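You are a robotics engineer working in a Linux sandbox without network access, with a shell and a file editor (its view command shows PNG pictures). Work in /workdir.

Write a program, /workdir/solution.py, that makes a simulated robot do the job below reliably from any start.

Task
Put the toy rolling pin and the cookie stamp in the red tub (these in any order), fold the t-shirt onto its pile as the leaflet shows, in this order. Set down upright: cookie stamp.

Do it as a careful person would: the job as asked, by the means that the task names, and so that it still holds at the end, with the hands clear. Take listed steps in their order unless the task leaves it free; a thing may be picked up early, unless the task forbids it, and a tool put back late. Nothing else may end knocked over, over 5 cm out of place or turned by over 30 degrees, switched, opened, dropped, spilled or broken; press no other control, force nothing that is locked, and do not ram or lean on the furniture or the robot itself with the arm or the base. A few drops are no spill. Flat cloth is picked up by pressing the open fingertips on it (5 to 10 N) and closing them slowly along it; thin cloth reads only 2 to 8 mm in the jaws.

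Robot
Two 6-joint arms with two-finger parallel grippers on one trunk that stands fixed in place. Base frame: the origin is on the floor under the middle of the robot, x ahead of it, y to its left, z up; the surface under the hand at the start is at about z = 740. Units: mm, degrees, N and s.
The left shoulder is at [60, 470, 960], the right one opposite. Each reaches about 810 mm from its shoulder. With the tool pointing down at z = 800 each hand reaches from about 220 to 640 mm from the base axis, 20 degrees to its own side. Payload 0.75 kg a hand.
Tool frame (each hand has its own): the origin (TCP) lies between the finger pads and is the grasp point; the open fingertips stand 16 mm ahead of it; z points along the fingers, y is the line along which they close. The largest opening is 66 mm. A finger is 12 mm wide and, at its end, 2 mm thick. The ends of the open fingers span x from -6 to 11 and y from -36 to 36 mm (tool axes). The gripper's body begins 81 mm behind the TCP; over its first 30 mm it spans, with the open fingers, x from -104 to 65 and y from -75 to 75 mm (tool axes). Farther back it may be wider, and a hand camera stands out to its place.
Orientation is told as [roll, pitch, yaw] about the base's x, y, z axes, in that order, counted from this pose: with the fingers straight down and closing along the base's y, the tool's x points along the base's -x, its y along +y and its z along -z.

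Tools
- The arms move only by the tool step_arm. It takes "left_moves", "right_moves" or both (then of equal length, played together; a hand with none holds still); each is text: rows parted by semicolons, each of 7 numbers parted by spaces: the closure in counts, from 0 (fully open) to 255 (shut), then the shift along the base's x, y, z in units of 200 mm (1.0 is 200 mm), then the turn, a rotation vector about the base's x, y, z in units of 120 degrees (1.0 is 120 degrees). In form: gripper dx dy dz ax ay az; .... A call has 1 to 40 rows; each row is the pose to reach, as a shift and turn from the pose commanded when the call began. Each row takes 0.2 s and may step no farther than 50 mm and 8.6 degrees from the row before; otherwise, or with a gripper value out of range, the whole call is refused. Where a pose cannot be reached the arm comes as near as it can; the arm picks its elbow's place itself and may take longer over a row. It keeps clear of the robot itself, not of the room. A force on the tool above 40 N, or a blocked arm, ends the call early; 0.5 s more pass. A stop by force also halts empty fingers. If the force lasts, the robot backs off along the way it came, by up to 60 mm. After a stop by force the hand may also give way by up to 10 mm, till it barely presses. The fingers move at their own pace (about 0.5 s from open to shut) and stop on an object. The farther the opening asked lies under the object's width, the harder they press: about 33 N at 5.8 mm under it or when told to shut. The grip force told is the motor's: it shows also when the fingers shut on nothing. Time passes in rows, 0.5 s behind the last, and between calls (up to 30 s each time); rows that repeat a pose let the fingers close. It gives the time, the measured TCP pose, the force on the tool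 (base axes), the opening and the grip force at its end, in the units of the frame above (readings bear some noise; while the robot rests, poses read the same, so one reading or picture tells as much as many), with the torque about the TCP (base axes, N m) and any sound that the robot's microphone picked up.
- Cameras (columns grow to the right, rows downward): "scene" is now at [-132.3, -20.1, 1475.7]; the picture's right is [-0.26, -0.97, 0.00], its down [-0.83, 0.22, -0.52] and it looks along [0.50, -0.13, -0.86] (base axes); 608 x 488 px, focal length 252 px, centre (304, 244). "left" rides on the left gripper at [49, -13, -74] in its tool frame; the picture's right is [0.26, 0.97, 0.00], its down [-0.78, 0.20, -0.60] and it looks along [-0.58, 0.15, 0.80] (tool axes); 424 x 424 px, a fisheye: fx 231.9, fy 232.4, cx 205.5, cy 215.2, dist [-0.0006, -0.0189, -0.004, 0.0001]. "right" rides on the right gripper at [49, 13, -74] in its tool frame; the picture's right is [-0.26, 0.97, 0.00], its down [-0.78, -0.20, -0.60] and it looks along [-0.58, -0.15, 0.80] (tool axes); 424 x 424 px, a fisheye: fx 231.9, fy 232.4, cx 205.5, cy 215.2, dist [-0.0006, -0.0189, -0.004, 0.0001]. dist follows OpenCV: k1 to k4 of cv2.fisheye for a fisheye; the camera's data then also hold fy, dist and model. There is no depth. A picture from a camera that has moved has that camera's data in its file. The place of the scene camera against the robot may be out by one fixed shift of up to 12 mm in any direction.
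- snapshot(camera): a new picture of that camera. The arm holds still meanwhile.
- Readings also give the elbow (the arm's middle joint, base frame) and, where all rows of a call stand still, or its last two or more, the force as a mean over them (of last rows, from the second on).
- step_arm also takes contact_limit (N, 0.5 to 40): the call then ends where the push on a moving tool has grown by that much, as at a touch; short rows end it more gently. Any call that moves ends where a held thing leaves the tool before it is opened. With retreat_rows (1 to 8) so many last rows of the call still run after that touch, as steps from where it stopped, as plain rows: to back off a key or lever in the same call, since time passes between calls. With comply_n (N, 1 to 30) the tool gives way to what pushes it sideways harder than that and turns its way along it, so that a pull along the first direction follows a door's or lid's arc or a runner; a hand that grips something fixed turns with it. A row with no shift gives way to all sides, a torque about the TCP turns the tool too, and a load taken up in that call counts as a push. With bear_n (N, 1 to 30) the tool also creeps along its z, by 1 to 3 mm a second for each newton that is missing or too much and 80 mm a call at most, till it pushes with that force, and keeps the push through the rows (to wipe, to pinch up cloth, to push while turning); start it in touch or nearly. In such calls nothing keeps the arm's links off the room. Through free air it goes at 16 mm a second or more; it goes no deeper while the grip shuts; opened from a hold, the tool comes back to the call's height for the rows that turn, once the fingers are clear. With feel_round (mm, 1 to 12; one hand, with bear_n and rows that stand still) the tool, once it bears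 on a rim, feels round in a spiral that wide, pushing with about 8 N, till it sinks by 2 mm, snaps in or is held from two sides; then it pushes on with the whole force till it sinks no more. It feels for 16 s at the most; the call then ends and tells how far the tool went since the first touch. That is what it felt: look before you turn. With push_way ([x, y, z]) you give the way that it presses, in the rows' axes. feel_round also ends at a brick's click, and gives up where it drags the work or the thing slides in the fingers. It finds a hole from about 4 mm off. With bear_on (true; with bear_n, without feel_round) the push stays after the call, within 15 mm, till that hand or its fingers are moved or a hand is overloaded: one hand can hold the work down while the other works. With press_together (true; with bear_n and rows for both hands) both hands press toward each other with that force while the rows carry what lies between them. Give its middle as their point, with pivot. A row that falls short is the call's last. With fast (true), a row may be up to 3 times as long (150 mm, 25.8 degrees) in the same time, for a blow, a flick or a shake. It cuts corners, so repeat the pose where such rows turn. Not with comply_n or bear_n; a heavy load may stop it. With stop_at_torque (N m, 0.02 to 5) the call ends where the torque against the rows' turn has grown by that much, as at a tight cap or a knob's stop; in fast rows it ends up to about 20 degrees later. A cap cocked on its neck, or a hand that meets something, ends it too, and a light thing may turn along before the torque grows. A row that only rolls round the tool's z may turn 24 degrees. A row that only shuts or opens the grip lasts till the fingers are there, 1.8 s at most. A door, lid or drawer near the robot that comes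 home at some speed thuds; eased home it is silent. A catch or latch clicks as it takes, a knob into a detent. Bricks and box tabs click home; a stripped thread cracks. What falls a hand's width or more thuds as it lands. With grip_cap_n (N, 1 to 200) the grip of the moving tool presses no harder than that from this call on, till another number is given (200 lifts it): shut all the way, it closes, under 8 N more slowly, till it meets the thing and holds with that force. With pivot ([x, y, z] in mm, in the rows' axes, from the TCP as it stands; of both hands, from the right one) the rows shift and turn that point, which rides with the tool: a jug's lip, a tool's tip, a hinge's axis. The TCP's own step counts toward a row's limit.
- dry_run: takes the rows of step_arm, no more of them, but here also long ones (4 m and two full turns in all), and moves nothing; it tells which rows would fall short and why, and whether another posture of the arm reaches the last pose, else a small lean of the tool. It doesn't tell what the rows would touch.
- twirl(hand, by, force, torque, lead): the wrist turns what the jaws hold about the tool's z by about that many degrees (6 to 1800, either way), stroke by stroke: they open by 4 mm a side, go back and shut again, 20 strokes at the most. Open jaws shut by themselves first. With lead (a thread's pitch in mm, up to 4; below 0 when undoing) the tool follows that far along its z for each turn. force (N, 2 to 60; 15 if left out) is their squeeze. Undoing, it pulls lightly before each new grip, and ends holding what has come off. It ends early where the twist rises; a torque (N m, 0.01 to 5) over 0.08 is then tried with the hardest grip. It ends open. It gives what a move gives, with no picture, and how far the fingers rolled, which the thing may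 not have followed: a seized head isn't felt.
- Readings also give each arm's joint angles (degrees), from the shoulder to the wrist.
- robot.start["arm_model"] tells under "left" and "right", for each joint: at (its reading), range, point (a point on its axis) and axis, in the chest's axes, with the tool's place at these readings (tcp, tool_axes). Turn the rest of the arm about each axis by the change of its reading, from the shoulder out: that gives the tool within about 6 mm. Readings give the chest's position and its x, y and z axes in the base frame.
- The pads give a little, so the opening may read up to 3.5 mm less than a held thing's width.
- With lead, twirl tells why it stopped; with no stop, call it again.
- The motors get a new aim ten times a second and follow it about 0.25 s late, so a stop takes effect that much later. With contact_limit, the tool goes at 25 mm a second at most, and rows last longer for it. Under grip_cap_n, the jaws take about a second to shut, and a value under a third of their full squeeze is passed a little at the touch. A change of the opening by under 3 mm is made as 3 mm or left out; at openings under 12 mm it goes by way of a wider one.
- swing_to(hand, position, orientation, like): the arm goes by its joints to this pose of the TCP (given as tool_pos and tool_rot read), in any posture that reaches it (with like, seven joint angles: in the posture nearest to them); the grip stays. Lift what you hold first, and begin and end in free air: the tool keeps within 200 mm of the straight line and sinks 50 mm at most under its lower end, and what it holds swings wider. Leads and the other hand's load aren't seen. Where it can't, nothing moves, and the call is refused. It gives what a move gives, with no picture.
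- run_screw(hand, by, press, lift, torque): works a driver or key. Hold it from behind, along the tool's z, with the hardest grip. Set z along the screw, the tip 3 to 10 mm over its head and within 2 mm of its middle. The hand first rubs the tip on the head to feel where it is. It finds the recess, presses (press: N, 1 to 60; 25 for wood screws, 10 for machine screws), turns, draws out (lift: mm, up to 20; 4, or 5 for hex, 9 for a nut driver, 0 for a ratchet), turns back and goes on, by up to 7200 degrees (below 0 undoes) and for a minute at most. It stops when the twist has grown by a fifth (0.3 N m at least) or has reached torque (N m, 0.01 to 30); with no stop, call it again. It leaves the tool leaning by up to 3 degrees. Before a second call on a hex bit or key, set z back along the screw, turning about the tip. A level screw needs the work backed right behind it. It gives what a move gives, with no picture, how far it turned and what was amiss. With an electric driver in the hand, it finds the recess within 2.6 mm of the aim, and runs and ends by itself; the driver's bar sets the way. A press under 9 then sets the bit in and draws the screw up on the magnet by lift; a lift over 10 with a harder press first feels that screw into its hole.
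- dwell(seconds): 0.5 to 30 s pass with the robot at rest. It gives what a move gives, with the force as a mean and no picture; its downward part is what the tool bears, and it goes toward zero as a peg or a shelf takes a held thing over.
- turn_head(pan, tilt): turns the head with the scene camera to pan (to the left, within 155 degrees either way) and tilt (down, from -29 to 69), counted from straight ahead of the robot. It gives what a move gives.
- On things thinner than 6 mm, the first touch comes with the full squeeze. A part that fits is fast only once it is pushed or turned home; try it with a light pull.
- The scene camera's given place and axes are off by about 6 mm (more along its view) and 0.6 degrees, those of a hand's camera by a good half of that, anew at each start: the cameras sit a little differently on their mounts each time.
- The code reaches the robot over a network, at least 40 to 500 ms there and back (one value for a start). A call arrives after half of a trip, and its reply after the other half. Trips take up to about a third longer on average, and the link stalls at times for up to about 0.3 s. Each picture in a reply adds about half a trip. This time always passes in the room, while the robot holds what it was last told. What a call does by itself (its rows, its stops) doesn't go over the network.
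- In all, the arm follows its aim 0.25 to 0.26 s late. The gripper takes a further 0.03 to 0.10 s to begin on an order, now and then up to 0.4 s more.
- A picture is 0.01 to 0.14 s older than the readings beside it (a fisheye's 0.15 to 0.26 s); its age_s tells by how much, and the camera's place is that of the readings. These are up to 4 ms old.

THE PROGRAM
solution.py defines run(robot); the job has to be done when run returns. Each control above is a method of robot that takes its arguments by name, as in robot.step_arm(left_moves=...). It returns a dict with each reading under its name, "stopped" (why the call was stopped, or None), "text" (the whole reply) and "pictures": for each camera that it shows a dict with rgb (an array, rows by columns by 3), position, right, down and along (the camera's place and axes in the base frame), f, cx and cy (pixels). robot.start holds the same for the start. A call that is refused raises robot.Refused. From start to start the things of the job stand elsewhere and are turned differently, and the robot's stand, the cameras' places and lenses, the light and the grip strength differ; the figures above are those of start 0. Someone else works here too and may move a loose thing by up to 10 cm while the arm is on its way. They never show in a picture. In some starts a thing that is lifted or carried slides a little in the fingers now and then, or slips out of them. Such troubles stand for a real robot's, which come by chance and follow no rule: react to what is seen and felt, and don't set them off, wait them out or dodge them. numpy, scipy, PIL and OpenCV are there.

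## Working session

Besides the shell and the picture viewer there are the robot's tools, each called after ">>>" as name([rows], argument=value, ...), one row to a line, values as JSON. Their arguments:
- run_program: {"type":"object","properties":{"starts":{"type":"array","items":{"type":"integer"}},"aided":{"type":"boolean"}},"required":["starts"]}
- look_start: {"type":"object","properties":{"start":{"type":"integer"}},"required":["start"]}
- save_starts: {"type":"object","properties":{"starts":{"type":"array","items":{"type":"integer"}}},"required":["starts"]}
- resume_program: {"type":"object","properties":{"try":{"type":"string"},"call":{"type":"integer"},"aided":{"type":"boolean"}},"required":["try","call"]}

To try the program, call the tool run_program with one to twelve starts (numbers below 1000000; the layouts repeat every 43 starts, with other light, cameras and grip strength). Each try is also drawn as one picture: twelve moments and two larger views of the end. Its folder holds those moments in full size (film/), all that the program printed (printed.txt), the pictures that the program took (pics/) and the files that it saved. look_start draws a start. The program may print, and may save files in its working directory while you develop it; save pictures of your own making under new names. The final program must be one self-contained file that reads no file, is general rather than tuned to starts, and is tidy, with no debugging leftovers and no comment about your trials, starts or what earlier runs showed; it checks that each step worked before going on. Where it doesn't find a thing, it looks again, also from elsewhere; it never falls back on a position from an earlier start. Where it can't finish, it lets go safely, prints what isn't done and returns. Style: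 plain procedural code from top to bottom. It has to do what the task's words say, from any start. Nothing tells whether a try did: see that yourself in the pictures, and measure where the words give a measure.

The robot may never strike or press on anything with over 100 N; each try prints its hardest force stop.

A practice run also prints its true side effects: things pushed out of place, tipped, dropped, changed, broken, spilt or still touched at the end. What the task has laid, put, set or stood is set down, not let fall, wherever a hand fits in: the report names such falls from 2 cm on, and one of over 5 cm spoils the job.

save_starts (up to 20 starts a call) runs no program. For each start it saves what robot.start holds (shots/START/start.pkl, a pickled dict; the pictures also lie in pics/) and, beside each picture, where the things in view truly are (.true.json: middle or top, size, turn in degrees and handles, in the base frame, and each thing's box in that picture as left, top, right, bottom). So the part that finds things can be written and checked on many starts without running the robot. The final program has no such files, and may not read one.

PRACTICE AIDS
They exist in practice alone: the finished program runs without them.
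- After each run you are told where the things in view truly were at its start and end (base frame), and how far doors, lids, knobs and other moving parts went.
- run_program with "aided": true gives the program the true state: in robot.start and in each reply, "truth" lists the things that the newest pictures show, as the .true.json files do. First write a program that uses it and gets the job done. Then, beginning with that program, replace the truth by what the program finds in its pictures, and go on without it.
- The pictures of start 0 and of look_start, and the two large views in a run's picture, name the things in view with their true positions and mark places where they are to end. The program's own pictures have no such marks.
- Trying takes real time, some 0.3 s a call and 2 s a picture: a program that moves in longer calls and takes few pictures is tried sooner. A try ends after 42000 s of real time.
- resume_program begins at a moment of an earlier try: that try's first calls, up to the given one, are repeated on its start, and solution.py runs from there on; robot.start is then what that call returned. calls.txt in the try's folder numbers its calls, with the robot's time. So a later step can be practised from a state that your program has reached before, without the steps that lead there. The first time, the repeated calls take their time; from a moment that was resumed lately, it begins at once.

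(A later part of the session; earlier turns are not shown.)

View /workdir/v/a.png

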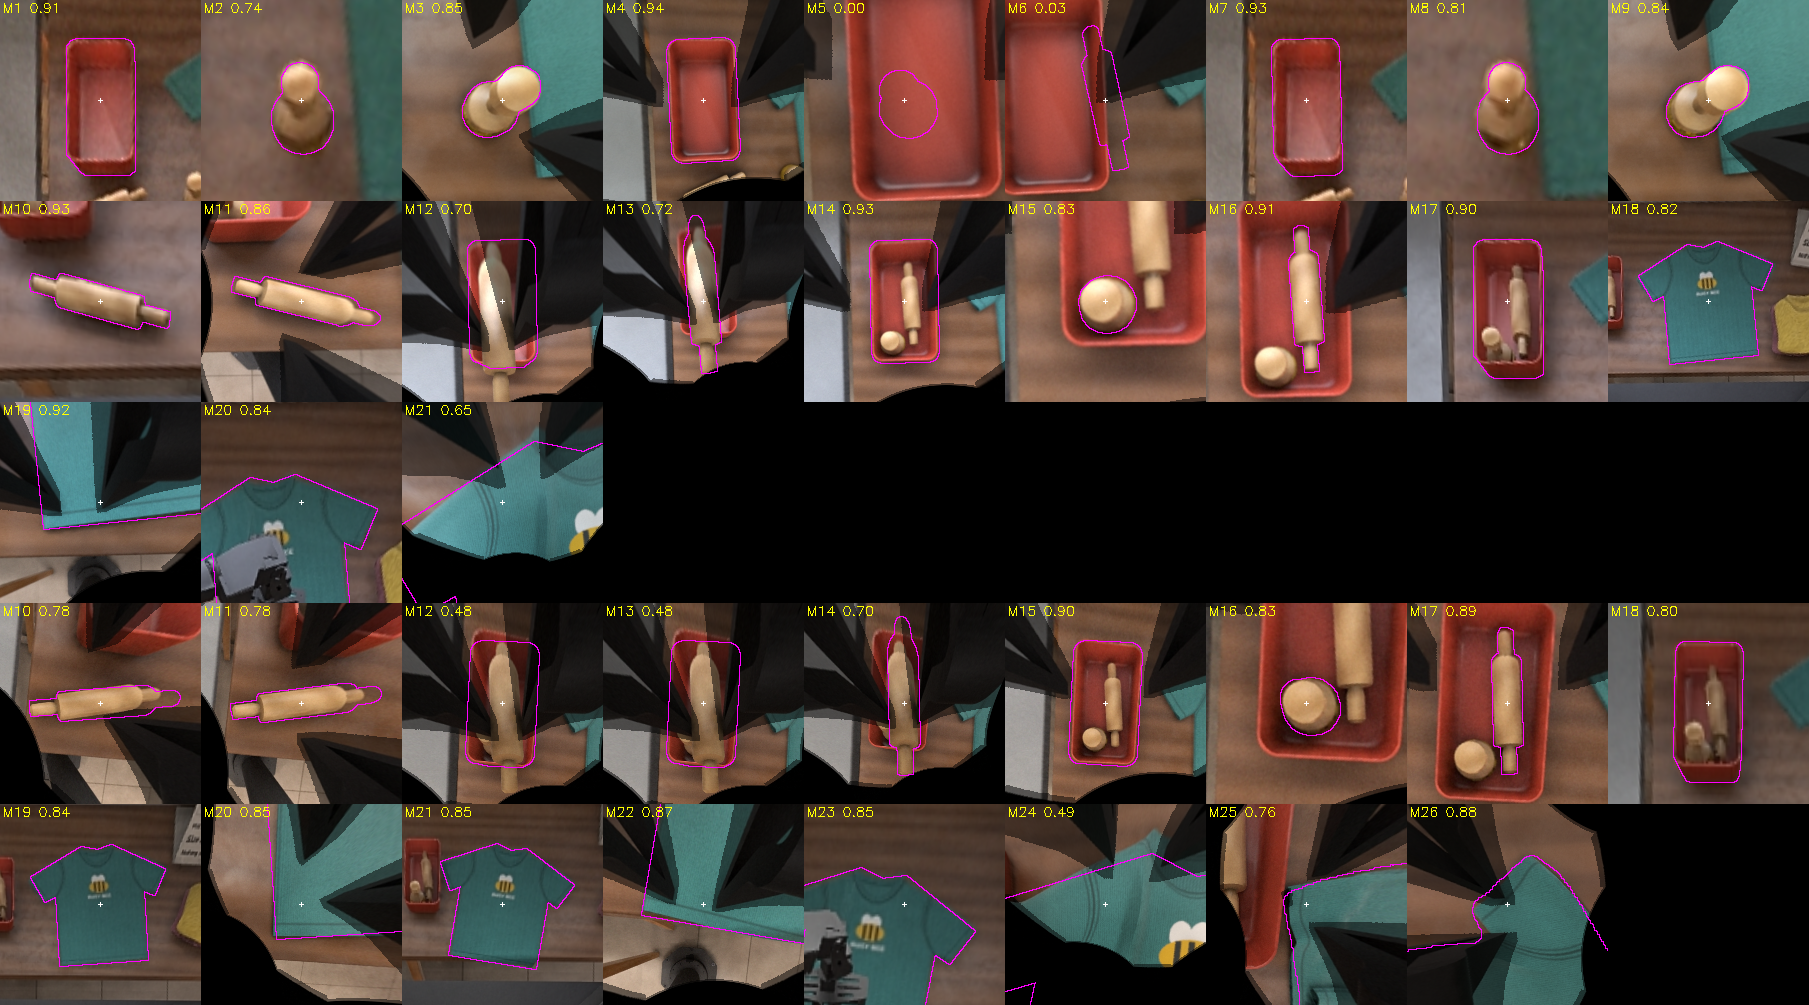

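```bash
cd /workdir; ls; wc -l src/*; cat mk.sh; cat src/a_base.py
```

```text
__pycache__
cal.py
cal2.py
default_job.txt
dev.py
e1.py
e2.py
e3.py
e4.py
e5.py
e6.py
fake.py
job.py
lib.py
lib_old.py
mk.sh
multi.py
pics
q
runs
sheet.py
shots
solution.py
src
st.py
stage.py
start0
t1.py
t2.py
t3.py
t4.py
t5.py
t6.py
tab.py
v
views.py
  254 src/a_base.py
  134 src/b_vision.py
  126 src/c_toys.py
  272 src/d_shirt.py
   11 src/e_run.py
   74 src/z_dev.py
  871 total
#!/bin/bash
cd /workdir
cat src/[a-e]_*.py > solution.py
[ "$1" = final ] || cat src/z_dev.py >> solution.py
python3 -m py_compile solution.py
"""Put the rolling pin and the cookie stamp in the red tub, then fold the t-shirt onto its pile.

Lengths are in mm, angles in degrees, forces in N, all in the robot's base frame.
"""
from types import SimpleNamespace

import cv2
import numpy as np
from scipy.spatial.transform import Rotation

HANDS = ("left", "right")
SHOULDER = {"left": np.array([60.0, 470, 960]), "right": np.array([60.0, -470, 960])}
PARKED = {"left": (300, 440, 980), "right": (300, -620, 980)}
UPPER_ARM, FOREARM, WRIST_TO_TCP, TCP_TO_TIPS = 306, 300, 200, 16
FINGERS_DOWN = np.diag([-1.0, 1, -1])
UP = np.array([0, 0, 1.0])
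OPEN = 66

TABLE = 740
CLOTH = TABLE + 2
PILE_TOP = TABLE + 41
TUB_FLOOR = TABLE + 4
TUB_RIM = TABLE + 45

state = SimpleNamespace()


class Trouble(Exception):
    """A step did not work and cannot be put right."""


# ---------------------------------------------------------------- geometry

def unit(angle):
    return np.array([np.cos(np.radians(angle)), np.sin(np.radians(angle)), 0])


def heading(vector):
    return np.degrees(np.arctan2(vector[1], vector[0]))


def span(vector):
    """Length of the level part of a vector."""
    return np.hypot(vector[0], vector[1])


def wrap(angle, period=360):
    return (angle + period / 2) % period - period / 2


def at(point, z):
    return np.array([point[0], point[1], z], float)


def turn(rotation_vector):
    return Rotation.from_rotvec(rotation_vector, degrees=True).as_matrix()


def turn_between(first, second):
    return Rotation.from_matrix(second @ first.T).as_rotvec(degrees=True)


def bearing(hand, point):
    return heading(point[:3] - SHOULDER[hand])


def reach(hand, point):
    return span(point[:3] - SHOULDER[hand])


# ---------------------------------------------------------------- arms
# A pose is [x, y, z, yaw, lean x, lean y, opening]: where the fingertips are, how the hand is
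# turned about the vertical, which way and how far the fingers point out of it, and the jaws' gap.

def way(point=None, yaw=None, lean=None, opening=None):
    """A waypoint; what is left out stays as it was."""
    pose = np.full(7, np.nan)
    if point is not None:
        pose[:3] = point
    if yaw is not None:
        pose[3] = yaw
    if lean is not None:
        pose[4:6] = np.broadcast_to(lean, 3)[:2]
    if opening is not None:
        pose[6] = opening
    return pose


def tool_frame(pose):
    axes = turn([pose[5], -pose[4], 0]) @ turn(pose[3] * UP) @ FINGERS_DOWN
    return pose[:3] - TCP_TO_TIPS * axes[:, 2], axes


def read_pose(hand):
    axes = Rotation.from_euler("xyz", state.reply[hand + "_tool_rot"], degrees=True).as_matrix() @ FINGERS_DOWN
    fingers = axes[:, 2]
    lean = np.degrees(np.arccos(np.clip(-fingers[2], -1, 1))) * unit(heading(fingers))
    level = turn([lean[1], -lean[0], 0]).T @ axes @ FINGERS_DOWN
    tips = state.reply[hand + "_tool_pos"] + TCP_TO_TIPS * fingers
    outward = bearing(hand, tips)
    return way(tips, outward + wrap(heading(level[:, 0]) - outward), lean, gap(hand))


def gap(hand):
    return state.reply[hand + "_gripper_width"]


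def here(hand):
    """Where the fingertips were last sent."""
    return state.pose[hand][:3].copy()


def slack(hand, pose):
    """How far inside its reach the wrist is at this pose."""
    tilt = np.radians(span(pose[4:6]))
    fingers = np.sin(tilt) * unit(heading(pose[4:6])) - np.cos(tilt) * UP
    wrist = pose[:3] - (WRIST_TO_TCP + TCP_TO_TIPS) * fingers - SHOULDER[hand]
    stretched = 593 - np.linalg.norm(wrist)
    lowered = 298 - np.hypot(max(span(wrist) - 301, 0), wrist[2] - 54)
    return min(stretched, lowered) if wrist[2] < 92 else stretched


def lean_to_reach(hand, pose):
    """The further outward lean that brings a pose within reach, or nearest to it."""
    outward = unit(bearing(hand, pose))[:2]
    limit = np.clip(55 + 0.4 * (pose[2] - TABLE - 20), 55, 84)
    best, most = 0, -np.inf
    for extra in range(88):
        leaning = pose.copy()
        leaning[4:6] += extra * outward
        if most >= 0 or span(leaning[4:6]) > limit:
            break
        room = slack(hand, leaning)
        if room > most:
            best, most = extra, room
    return best


def arm_angles(hand, pose):
    """Swing, upper arm elevation and elbow bend at this pose, and the wrist's level reach."""
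    tcp, axes = tool_frame(pose)
    wrist = tcp - WRIST_TO_TCP * axes[:, 2] - SHOULDER[hand]
    out, length = span(wrist), min(np.linalg.norm(wrist), UPPER_ARM + FOREARM - 0.1)
    upper = np.arctan2(wrist[2], out) + np.arccos((UPPER_ARM**2 + length**2 - FOREARM**2) / (2 * UPPER_ARM * length))
    fore = np.arctan2(wrist[2] - UPPER_ARM * np.sin(upper), out - UPPER_ARM * np.cos(upper))
    return np.array([heading(wrist), np.degrees(upper), np.degrees(upper - fore)]), out


def aim(hand, pose, drag):
    """The tool frame to ask for so that the soft joints settle at this pose.

    drag tells for each big joint, from -1 to 1, which way it last moved against its friction.
    """
    tcp, axes = tool_frame(pose)
    (swing, upper, _), out = arm_angles(hand, pose)
    load = out / 500
    lead = np.array([0, 1.5 * load, -0.35]) + drag * np.array([0.15, 0.55 + 0.65 * load, 0.45])
    shoulder, hinge = SHOULDER[hand], unit(swing - 90)
    elbow = shoulder + UPPER_ARM * (np.cos(np.radians(upper)) * unit(swing) + np.sin(np.radians(upper)) * UP)
    for pivot, rotation in ((elbow, -lead[2] * hinge), (shoulder, lead[1] * hinge), (shoulder, lead[0] * UP)):
        tcp, axes = pivot + turn(rotation) @ (tcp - pivot), turn(rotation) @ axes
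    return tcp, axes


def resync(hand):
    """Take the hand's reading as its pose, as after a stop."""
    state.pose[hand][:6] = read_pose(hand)[:6]
    state.sent[hand] = aim(hand, state.pose[hand], state.drag[hand] / 2)


def row_text(frames):
    """step_arm rows that lead from the first (tcp, axes, opening) through the others."""
    start, start_axes, _ = frames[0]
    rows = []
    for tcp, axes, opening in frames[1:]:
        numbers = np.r_[(tcp - start) / 200, turn_between(start_axes, axes) / 120]
        rows.append(" ".join([str(round(255 * (1 - opening / OPEN)))] + [f"{n:.5f}" for n in numbers]))
    return ";".join(rows)


def play(poses, touching, pressing):
    """Send one list of poses a hand, in step; false if the arms were stopped on the way."""
    frames = {hand: [(*state.sent[hand], 0)] for hand in poses}
    for together in zip(*poses.values()):
        steps = {}
        for hand, pose in zip(poses, together):
            if not pressing:
                moved = arm_angles(hand, pose)[0] - arm_angles(hand, state.pose[hand])[0]
                state.drag[hand] = np.clip(state.drag[hand] + moved / 0.3, -1, 1)
            state.pose[hand] = pose.copy()
            tcp, axes = aim(hand, pose, state.drag[hand])
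            steps[hand] = tcp - frames[hand][-1][0], turn_between(frames[hand][-1][1], axes)
        parts = 1 + int(max(max(np.linalg.norm(d) / 49.5, np.linalg.norm(r) / 8.5) for d, r in steps.values()))
        for hand, (shift, rotation) in steps.items():
            for _ in range(parts):
                tcp, axes, _ = frames[hand][-1]
                frames[hand].append((tcp + shift / parts, turn(rotation / parts) @ axes, state.pose[hand][6]))
    for first in range(0, len(next(iter(frames.values()))) - 1, 40):
        moves = {hand + "_moves": row_text(frames[hand][first:first + 41]) for hand in poses}
        state.reply = state.robot.step_arm(**moves)
        if state.reply["stopped"] or "out of reach" in state.reply["text"]:
            for hand in poses:
                resync(hand)
            return False
    for hand in poses:
        tcp, axes, _ = frames[hand][-1]
        state.sent[hand] = tcp + (0 if touching or pressing else read_pose(hand)[:3] - here(hand)), axes
    return True


def move(ways, step=40, touching=False, pressing=False):
    """Lead the hands through their waypoints together, leaning outward where reach calls for it.

    In free air the error that is left is made up for in the next move; touching and pressing
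    moves keep theirs, since it is what pushes.
    """
    legs, fine = len(next(iter(ways.values()))), 12
    ticks = np.arange(legs * fine + 1)
    tracks, cost = {}, np.full(legs * fine, 1e-6)
    for hand, waypoints in ways.items():
        keys = [state.pose[hand]]
        for waypoint in waypoints:
            keys.append(np.where(np.isnan(waypoint), keys[-1], waypoint))
        track = np.stack([np.interp(ticks, ticks[::fine], column) for column in np.transpose(keys)], 1)
        needed = np.array([0] + [lean_to_reach(hand, pose) for pose in track[1:]], float)
        gone = np.r_[0, np.cumsum(np.linalg.norm(np.diff(track[:, :3], axis=0), axis=1))]
        eased = np.max(needed - 0.3 * np.abs(gone[:, None] - gone), 1)
        eased = np.minimum(eased, np.minimum(0.6 * gone, needed[-1] + 0.6 * (gone[-1] - gone)))
        for pose, extra in zip(track, np.maximum(needed, eased)):
            pose[4:6] += extra * unit(bearing(hand, pose))[:2]
        frames = [tool_frame(pose) for pose in track]
        for i, ((tcp, axes), (next_tcp, next_axes)) in enumerate(zip(frames, frames[1:])):
            cost[i] = max(cost[i], np.linalg.norm(next_tcp - tcp) / step, np.linalg.norm(turn_between(axes, next_axes)) / 8)
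        tracks[hand] = track
    stops = []
    for leg in range(legs):
        spent = np.r_[0, np.cumsum(cost[leg * fine:(leg + 1) * fine])]
        rows = max(1, int(np.ceil(spent[-1] - 0.02)))
        stops += list(leg * fine + np.interp(np.arange(1, rows + 1) / rows * spent[-1], spent, ticks[:fine + 1]))
    poses = {hand: np.stack([np.interp(stops, ticks, column) for column in track.T], 1) for hand, track in tracks.items()}
    return play(poses, touching, pressing)


def go(hand, point=None, yaw=None, lean=None, opening=None, **how):
    return move({hand: [way(point, yaw, lean, opening)]}, **how)


def park(*hands):
    """Raise the hands and take them out of the head camera's view of the table."""
    away = [hand for hand in hands if np.linalg.norm(here(hand) - PARKED[hand]) > 1]
    if away:
        move({hand: [way(at(here(hand), max(here(hand)[2], TABLE + 130))), way(PARKED[hand], 0, 0)] for hand in away}, step=48)
```

```bash
cd /workdir; cat src/b_vision.py src/c_toys.py
```

```text
# ---------------------------------------------------------------- seeing
# A shape is a list of point sets about a thing's own origin: convex solids, or one flat outline.

def lathe(*rings):
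    """Convex solid about the z axis through these (radius, z) rings."""
    return np.array([radius * unit(angle) + z * UP for radius, z in rings for angle in range(0, 360, 20)])


def rounded_box(length, width, radius, z):
    corners = [np.sign(unit(angle)) * (length / 2 - radius, width / 2 - radius, 0) + radius * unit(angle)
               for angle in np.arange(7.5, 360, 15)]
    return np.array(corners) + z * UP


def mirrored(*half):
    """Flat outline that is symmetric about its x axis."""
    return [np.array([(x, y, 0) for x, y in half] + [(x, -y, 0) for x, y in half[::-1]], float)]


ONTO_SIDE = turn([0, 90, 0]).T
TUB = [np.vstack([rounded_box(210, 115, 20, 0), rounded_box(196, 101, 16, TABLE - TUB_RIM)])]
PIN = [lathe((16, -47), (16, 47)) @ ONTO_SIDE, lathe((8, -80), (8, 80)) @ ONTO_SIDE]
STAMP = [lathe((25, -31), (25, -22), (17, -4)), lathe((8, -4), (8, 10)), lathe((8, 8), (13.5, 14), (13.5, 24), (8, 31))]
SHIRT = mirrored((0, 150), (240, 150), (222, 187), (307, 230), (400, 52), (385, 0))
PILE = mirrored((-98, 20), (-93, 72), (-78, 87), (64, 88), (78, 74), (84, 58), (94, 50))
# Cross-sections of a finger in the tool's frame, a little too large: z, least x, most x, thickness.
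FINGER = ((20, -9, 13, 5), (0, -13, 17, 12), (-20, -17, 21, 22), (-40, -22, 28, 38), (-55, -28, 34, 52), (-70, -34, 38, 58))


def channels(camera):
    return cv2.split(cv2.GaussianBlur(camera["rgb"].astype(np.float32), (0, 0), 0.6))


def redness(camera):
    red, green, blue = channels(camera)
    return np.clip(red - 2 * green + blue, 25, 80)


def paleness(camera):
    """High on the toys' light wood."""
    red, green, blue = channels(camera)
    return np.clip(green - blue - 0.35 * np.abs(red - green) + 0.1 * green, 0, 80)


def yellowness(camera):
    red, green, blue = channels(camera)
    return np.clip((np.minimum(red, green) - blue - 0.5 * np.abs(red - green)) / (green + 20), 0.15, 0.35)


def tealness(camera):
    """1 on the shirt, -1 on the table and about 0 on the grey robot."""
    red, green, _ = channels(camera)
    return np.clip(10 * (green - red) / (green + red + 20), -1, 1)


def pixels(camera, points):
    offset = points - camera["position"]
    x, y, depth = offset @ camera["right"], offset @ camera["down"], offset @ camera["along"]
    off_axis = np.hypot(x, y) + 1e-9
    angle = np.arctan2(off_axis, depth)
    if camera.get("model") == "fisheye":
        bent = angle * (1 + sum(k * angle ** (2 * i + 2) for i, k in enumerate(camera["dist"])))
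    else:
        bent = np.tan(np.minimum(angle, 1.3))
    scale = np.where(angle < 1.3, bent, 10) / off_axis
    return camera["cx"] + camera["f"] * scale * x, camera["cy"] + camera.get("fy", camera["f"]) * scale * y


def look(name):
    """A new picture; its "clear" mask leaves out the hand's own fingers and the lens's dark rim."""
    camera = dict(state.robot.snapshot(camera=name)["pictures"][name])
    hidden = np.zeros(camera["rgb"].shape[:2], np.uint8)
    if name in HANDS:
        tcp, axes = tool_frame(read_pose(name))
        for side in -1, 1:
            sections = [[(x, side * (gap(name) / 2 + y), z) for x in (back, front) for y in (-3, thick)]
                        for z, back, front, thick in FINGER]
            for section, following in zip(sections, sections[1:]):
                corners = np.stack(pixels(camera, tcp + np.array(section + following) @ axes.T), 1)
                cv2.fillConvexPoly(hidden, cv2.convexHull(corners.astype(np.int32)), 1)
        hidden |= cv2.dilate((cv2.blur(camera["rgb"].max(2), (5, 5)) < 14).astype(np.uint8), np.ones((15, 15)))
    camera["clear"] = np.pad(1.0 - hidden[3:-3, 3:-3], 3).astype(np.float32)
    return camera


def plan_view(camera, image, centre, half, grain):
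    """The image laid onto the level plane through centre; rows run along x, columns along y."""
    offsets = np.arange(-half, half + 1) * grain
    x, y = np.meshgrid(offsets, offsets, indexing="ij")
    column, row = pixels(camera, centre + np.stack([x, y, 0 * x], -1))
    return cv2.remap(image, column.astype(np.float32), row.astype(np.float32), cv2.INTER_LINEAR)


def silhouette(camera, shape, place, yaw, half, grain):
    """The shape as this camera sees it, in the plan view through its place."""
    eye, mask = np.asarray(camera["position"]), np.zeros((2 * half + 1, 2 * half + 1), np.uint8)
    for part in shape:
        points = place + part @ turn(yaw * UP).T
        points = eye + (points - eye) * (place[2] - eye[2]) / (points[:, 2:] - eye[2])
        corners = np.round(8 * ((points - place)[:, 1::-1] / grain + half)).astype(np.int32)
        cv2.fillPoly(mask, [cv2.convexHull(corners) if np.ptp(part[:, 2]) > 1 else corners], 1, shift=3)
    return mask.astype(np.float32)


def match(camera, image, shape, place, yaw, shift, twist, radius, blur=4):
    """Find the shape's outline among the image's edges, within shift and twist of a guess.

    Only what is in clear view within radius of the shape's origin counts. Gives the place, the
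    yaw and how well the image agrees there, from -1 to 1.
    """
    coarse = np.clip(radius / 40, 2, 6)
    for grain, yaw_step in ((coarse, 2 * np.degrees(coarse / radius)), (coarse / 2.5, 0.4 * np.degrees(coarse / radius))):
        half, room = int(radius / grain), int(np.ceil(shift / grain))
        view = plan_view(camera, image, place, half + room, grain)
        clear = cv2.erode(plan_view(camera, camera["clear"], place, half + room, grain), np.ones((3, 3))) > 0.99
        edges = np.dstack(np.gradient(view)) * clear[..., None]
        disc = np.hypot(*np.mgrid[-half:half + 1, -half:half + 1]) <= half
        closeness = 1 - 0.08 * (np.hypot(*np.mgrid[-room:room + 1, -room:room + 1]) * grain / max(shift, 30)) ** 2
        turns, best = int(twist / yaw_step + 0.5), -np.inf
        for angle in yaw + yaw_step * np.arange(-turns, turns + 1):
            soft = cv2.GaussianBlur(silhouette(camera, shape, place, angle, half, grain), (0, 0), max(blur / grain, 1))
            score = cv2.matchTemplate(edges, np.dstack(np.gradient(soft)) * disc[..., None], cv2.TM_CCORR) * closeness
            if score.max() > best:
                best, found = score.max(), (np.unravel_index(score.argmax(), score.shape), angle, soft)
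        (row, column), yaw, soft = found
        place = place + grain * np.array([row - room, column - room, 0])
        shift, twist = 3 * grain, min(twist, yaw_step)
    window = np.s_[row:row + 2 * half + 1, column:column + 2 * half + 1]
    band = (np.abs(soft - 0.5) < 0.49) & disc
    seen, wanted = view[window][band & clear[window]], soft[band & clear[window]]
    fit = np.corrcoef(seen, wanted)[0, 1] if seen.size > 0.2 * band.sum() and seen.std() > 1e-4 else 0
    return SimpleNamespace(place=place, yaw=yaw, fit=fit)


# ---------------------------------------------------------------- toys
# middle, grip and carry are heights over the toy's foot and the table; spot is its place in the tub.

TOYS = {
    "cookie stamp": SimpleNamespace(shape=STAMP, middle=31, grip=32, carry=56, width=27, radius=70, twist=0, spot=(-66, 18, 0)),
    "rolling pin": SimpleNamespace(shape=PIN, middle=16, grip=7, carry=78, width=31, radius=100, twist=90, spot=(6, -15, 4)),
}
GOOD_FIT = 0.6


def search(what, finder):
    """What finder makes of the head camera's picture, trying other head poses while it is unsure."""
    park(*HANDS)
    for pan, tilt in (None, None), (-15, 50), (5, 55), (-35, 55), (-15, 62):
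        if pan is not None:
            state.reply = state.robot.turn_head(pan=pan, tilt=tilt)
        found = finder(look("scene"))
        if found is not None and found.fit > GOOD_FIT:
            return found
    raise Trouble(f"the {what} is not to be seen")


def find_tub():
    return search("red tub", lambda camera: match(camera, redness(camera), TUB, at((500, 150), TUB_RIM), 0, 300, 90, 150))


def find_toy(name, tub):
    toy, middle = TOYS[name], at(tub.place - (60, 60, 0), TABLE + TOYS[name].middle)
    return search(name, lambda camera: match(camera, paleness(camera), toy.shape, middle, 0, 240, toy.twist, toy.radius))


def close_on(hand, width):
    """Shut the jaws on a thing this wide and tell whether it is between them."""
    for _ in range(2):
        if move({hand: [way(opening=width + 8), way(opening=width - 2), way(opening=0), way()]}, touching=True):
            break
    return abs(gap(hand) - width) < 5


def pick(toy, found, opening):
    """Look at the toy from close by, grip it and tell whether it is in the jaws."""
    for _ in range(3):
        outward = bearing("left", found.place)
        yaw = outward + 20 + wrap(found.yaw - outward - 20, 180) if toy.twist else outward
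        grip = found.place + (toy.grip - toy.middle) * UP
        over = grip + 50 * UP - 15 * unit(yaw)
        move({"left": [way(at(over, TABLE + 130), yaw, 10 * unit(yaw), opening), way(over)]})
        camera = look("left")
        seen = match(camera, paleness(camera), toy.shape, found.place, found.yaw, 45, toy.twist / 4, toy.radius)
        if seen.fit < GOOD_FIT:
            return False
        moved, found = span(seen.place - found.place), seen
        if moved < 20:
            break
    yaw += wrap(found.yaw - yaw, 180) if toy.twist else 0
    grip = at(found.place, grip[2])
    if move({"left": [way(grip + 40 * UP, yaw, 13 * unit(yaw)), way(grip)]}, step=20) and close_on("left", toy.width):
        return True
    move({"left": [way(opening=opening), way(), way(here("left") + 80 * UP)]})
    return False


def spot_in(tub, toy):
    along, across, yaw = toy.spot
    return at(tub.place + along * unit(tub.yaw) + across * unit(tub.yaw + 90), TUB_FLOOR + toy.middle), tub.yaw + yaw


def set_in_tub(toy, tub):
    """Carry the held toy to the tub and set it down there; false if it was lost on the way."""
    height = TABLE + toy.carry + toy.grip
    move({"left": [way(at(here("left"), height))]}, step=30)
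    for _ in range(3):
        spot, yaw = spot_in(tub, toy)
        yaw = yaw if toy.twist else tub.yaw - 25
        if gap("left") > toy.width - 8:
            go("left", at(spot - (toy.spot[0] + 85) * unit(tub.yaw), height), yaw, 10 * unit(yaw), step=30)
        if gap("left") < toy.width - 8:
            return False
        camera, expected = look("left"), tub
        tub = match(camera, redness(camera), TUB, tub.place, tub.yaw, 40, 10, 150)
        if tub.fit < GOOD_FIT:
            tub = match(camera, redness(camera), TUB, expected.place, expected.yaw, 130, 40, 150)
        if span(tub.place - expected.place) < 30:
            break
    spot, yaw = spot_in(tub, toy)
    if toy.twist:
        held = match(camera, paleness(camera), toy.shape, here("left") + (toy.middle - toy.grip) * UP, yaw, 40, 0, toy.radius)
        spot -= ((held.place - here("left")) @ unit(yaw) if held.fit > GOOD_FIT else 0) * unit(yaw)
    else:
        yaw = bearing("left", spot)
    low = at(spot, TUB_FLOOR + toy.grip - 2)
    arrived = move({"left": [way(at(low, height), yaw, 13 * unit(yaw)), way(low + 12 * UP)]}, step=20)
    arrived = arrived and go("left", low, step=5, touching=True) and gap("left") > toy.width - 8
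    move({"left": [way(opening=toy.width + 11), way(), way(at(here("left"), TUB_RIM + 50))]}, step=25)
    return arrived


def look_in_tub(tub):
    """The toys that are seen in the tub from above, each with how far it is from its spot."""
    go("left", at(tub.place - 40 * unit(tub.yaw), TUB_RIM + 105), tub.yaw, 0, OPEN)
    camera = look("left")
    tub, inside = match(camera, redness(camera), TUB, tub.place, tub.yaw, 130, 20, 150), {}
    for name, toy in TOYS.items():
        spot, yaw = spot_in(tub, toy)
        seen = match(camera, paleness(camera), toy.shape, spot, yaw, 45, toy.twist / 4, toy.radius)
        seen.astray = abs((seen.place - spot) @ unit(tub.yaw))
        if seen.fit > GOOD_FIT:
            inside[name] = seen
    return inside


def put_toys_in_tub():
    done, inside = set(), {}
    for _ in range(8):
        name = next(name for name in TOYS if name not in done)
        toy, tub = TOYS[name], find_tub()
        found, opening = (inside[name], toy.width + 14) if name in inside else (find_toy(name, tub), 58)
        if pick(toy, found, opening) and set_in_tub(toy, tub):
            done.add(name)
        inside = look_in_tub(tub)
        done = {name for name in done if name in inside and inside[name].astray < 20}
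        if len(done) == len(TOYS):
            return
    raise Trouble("the toys could not be set in the tub")
```

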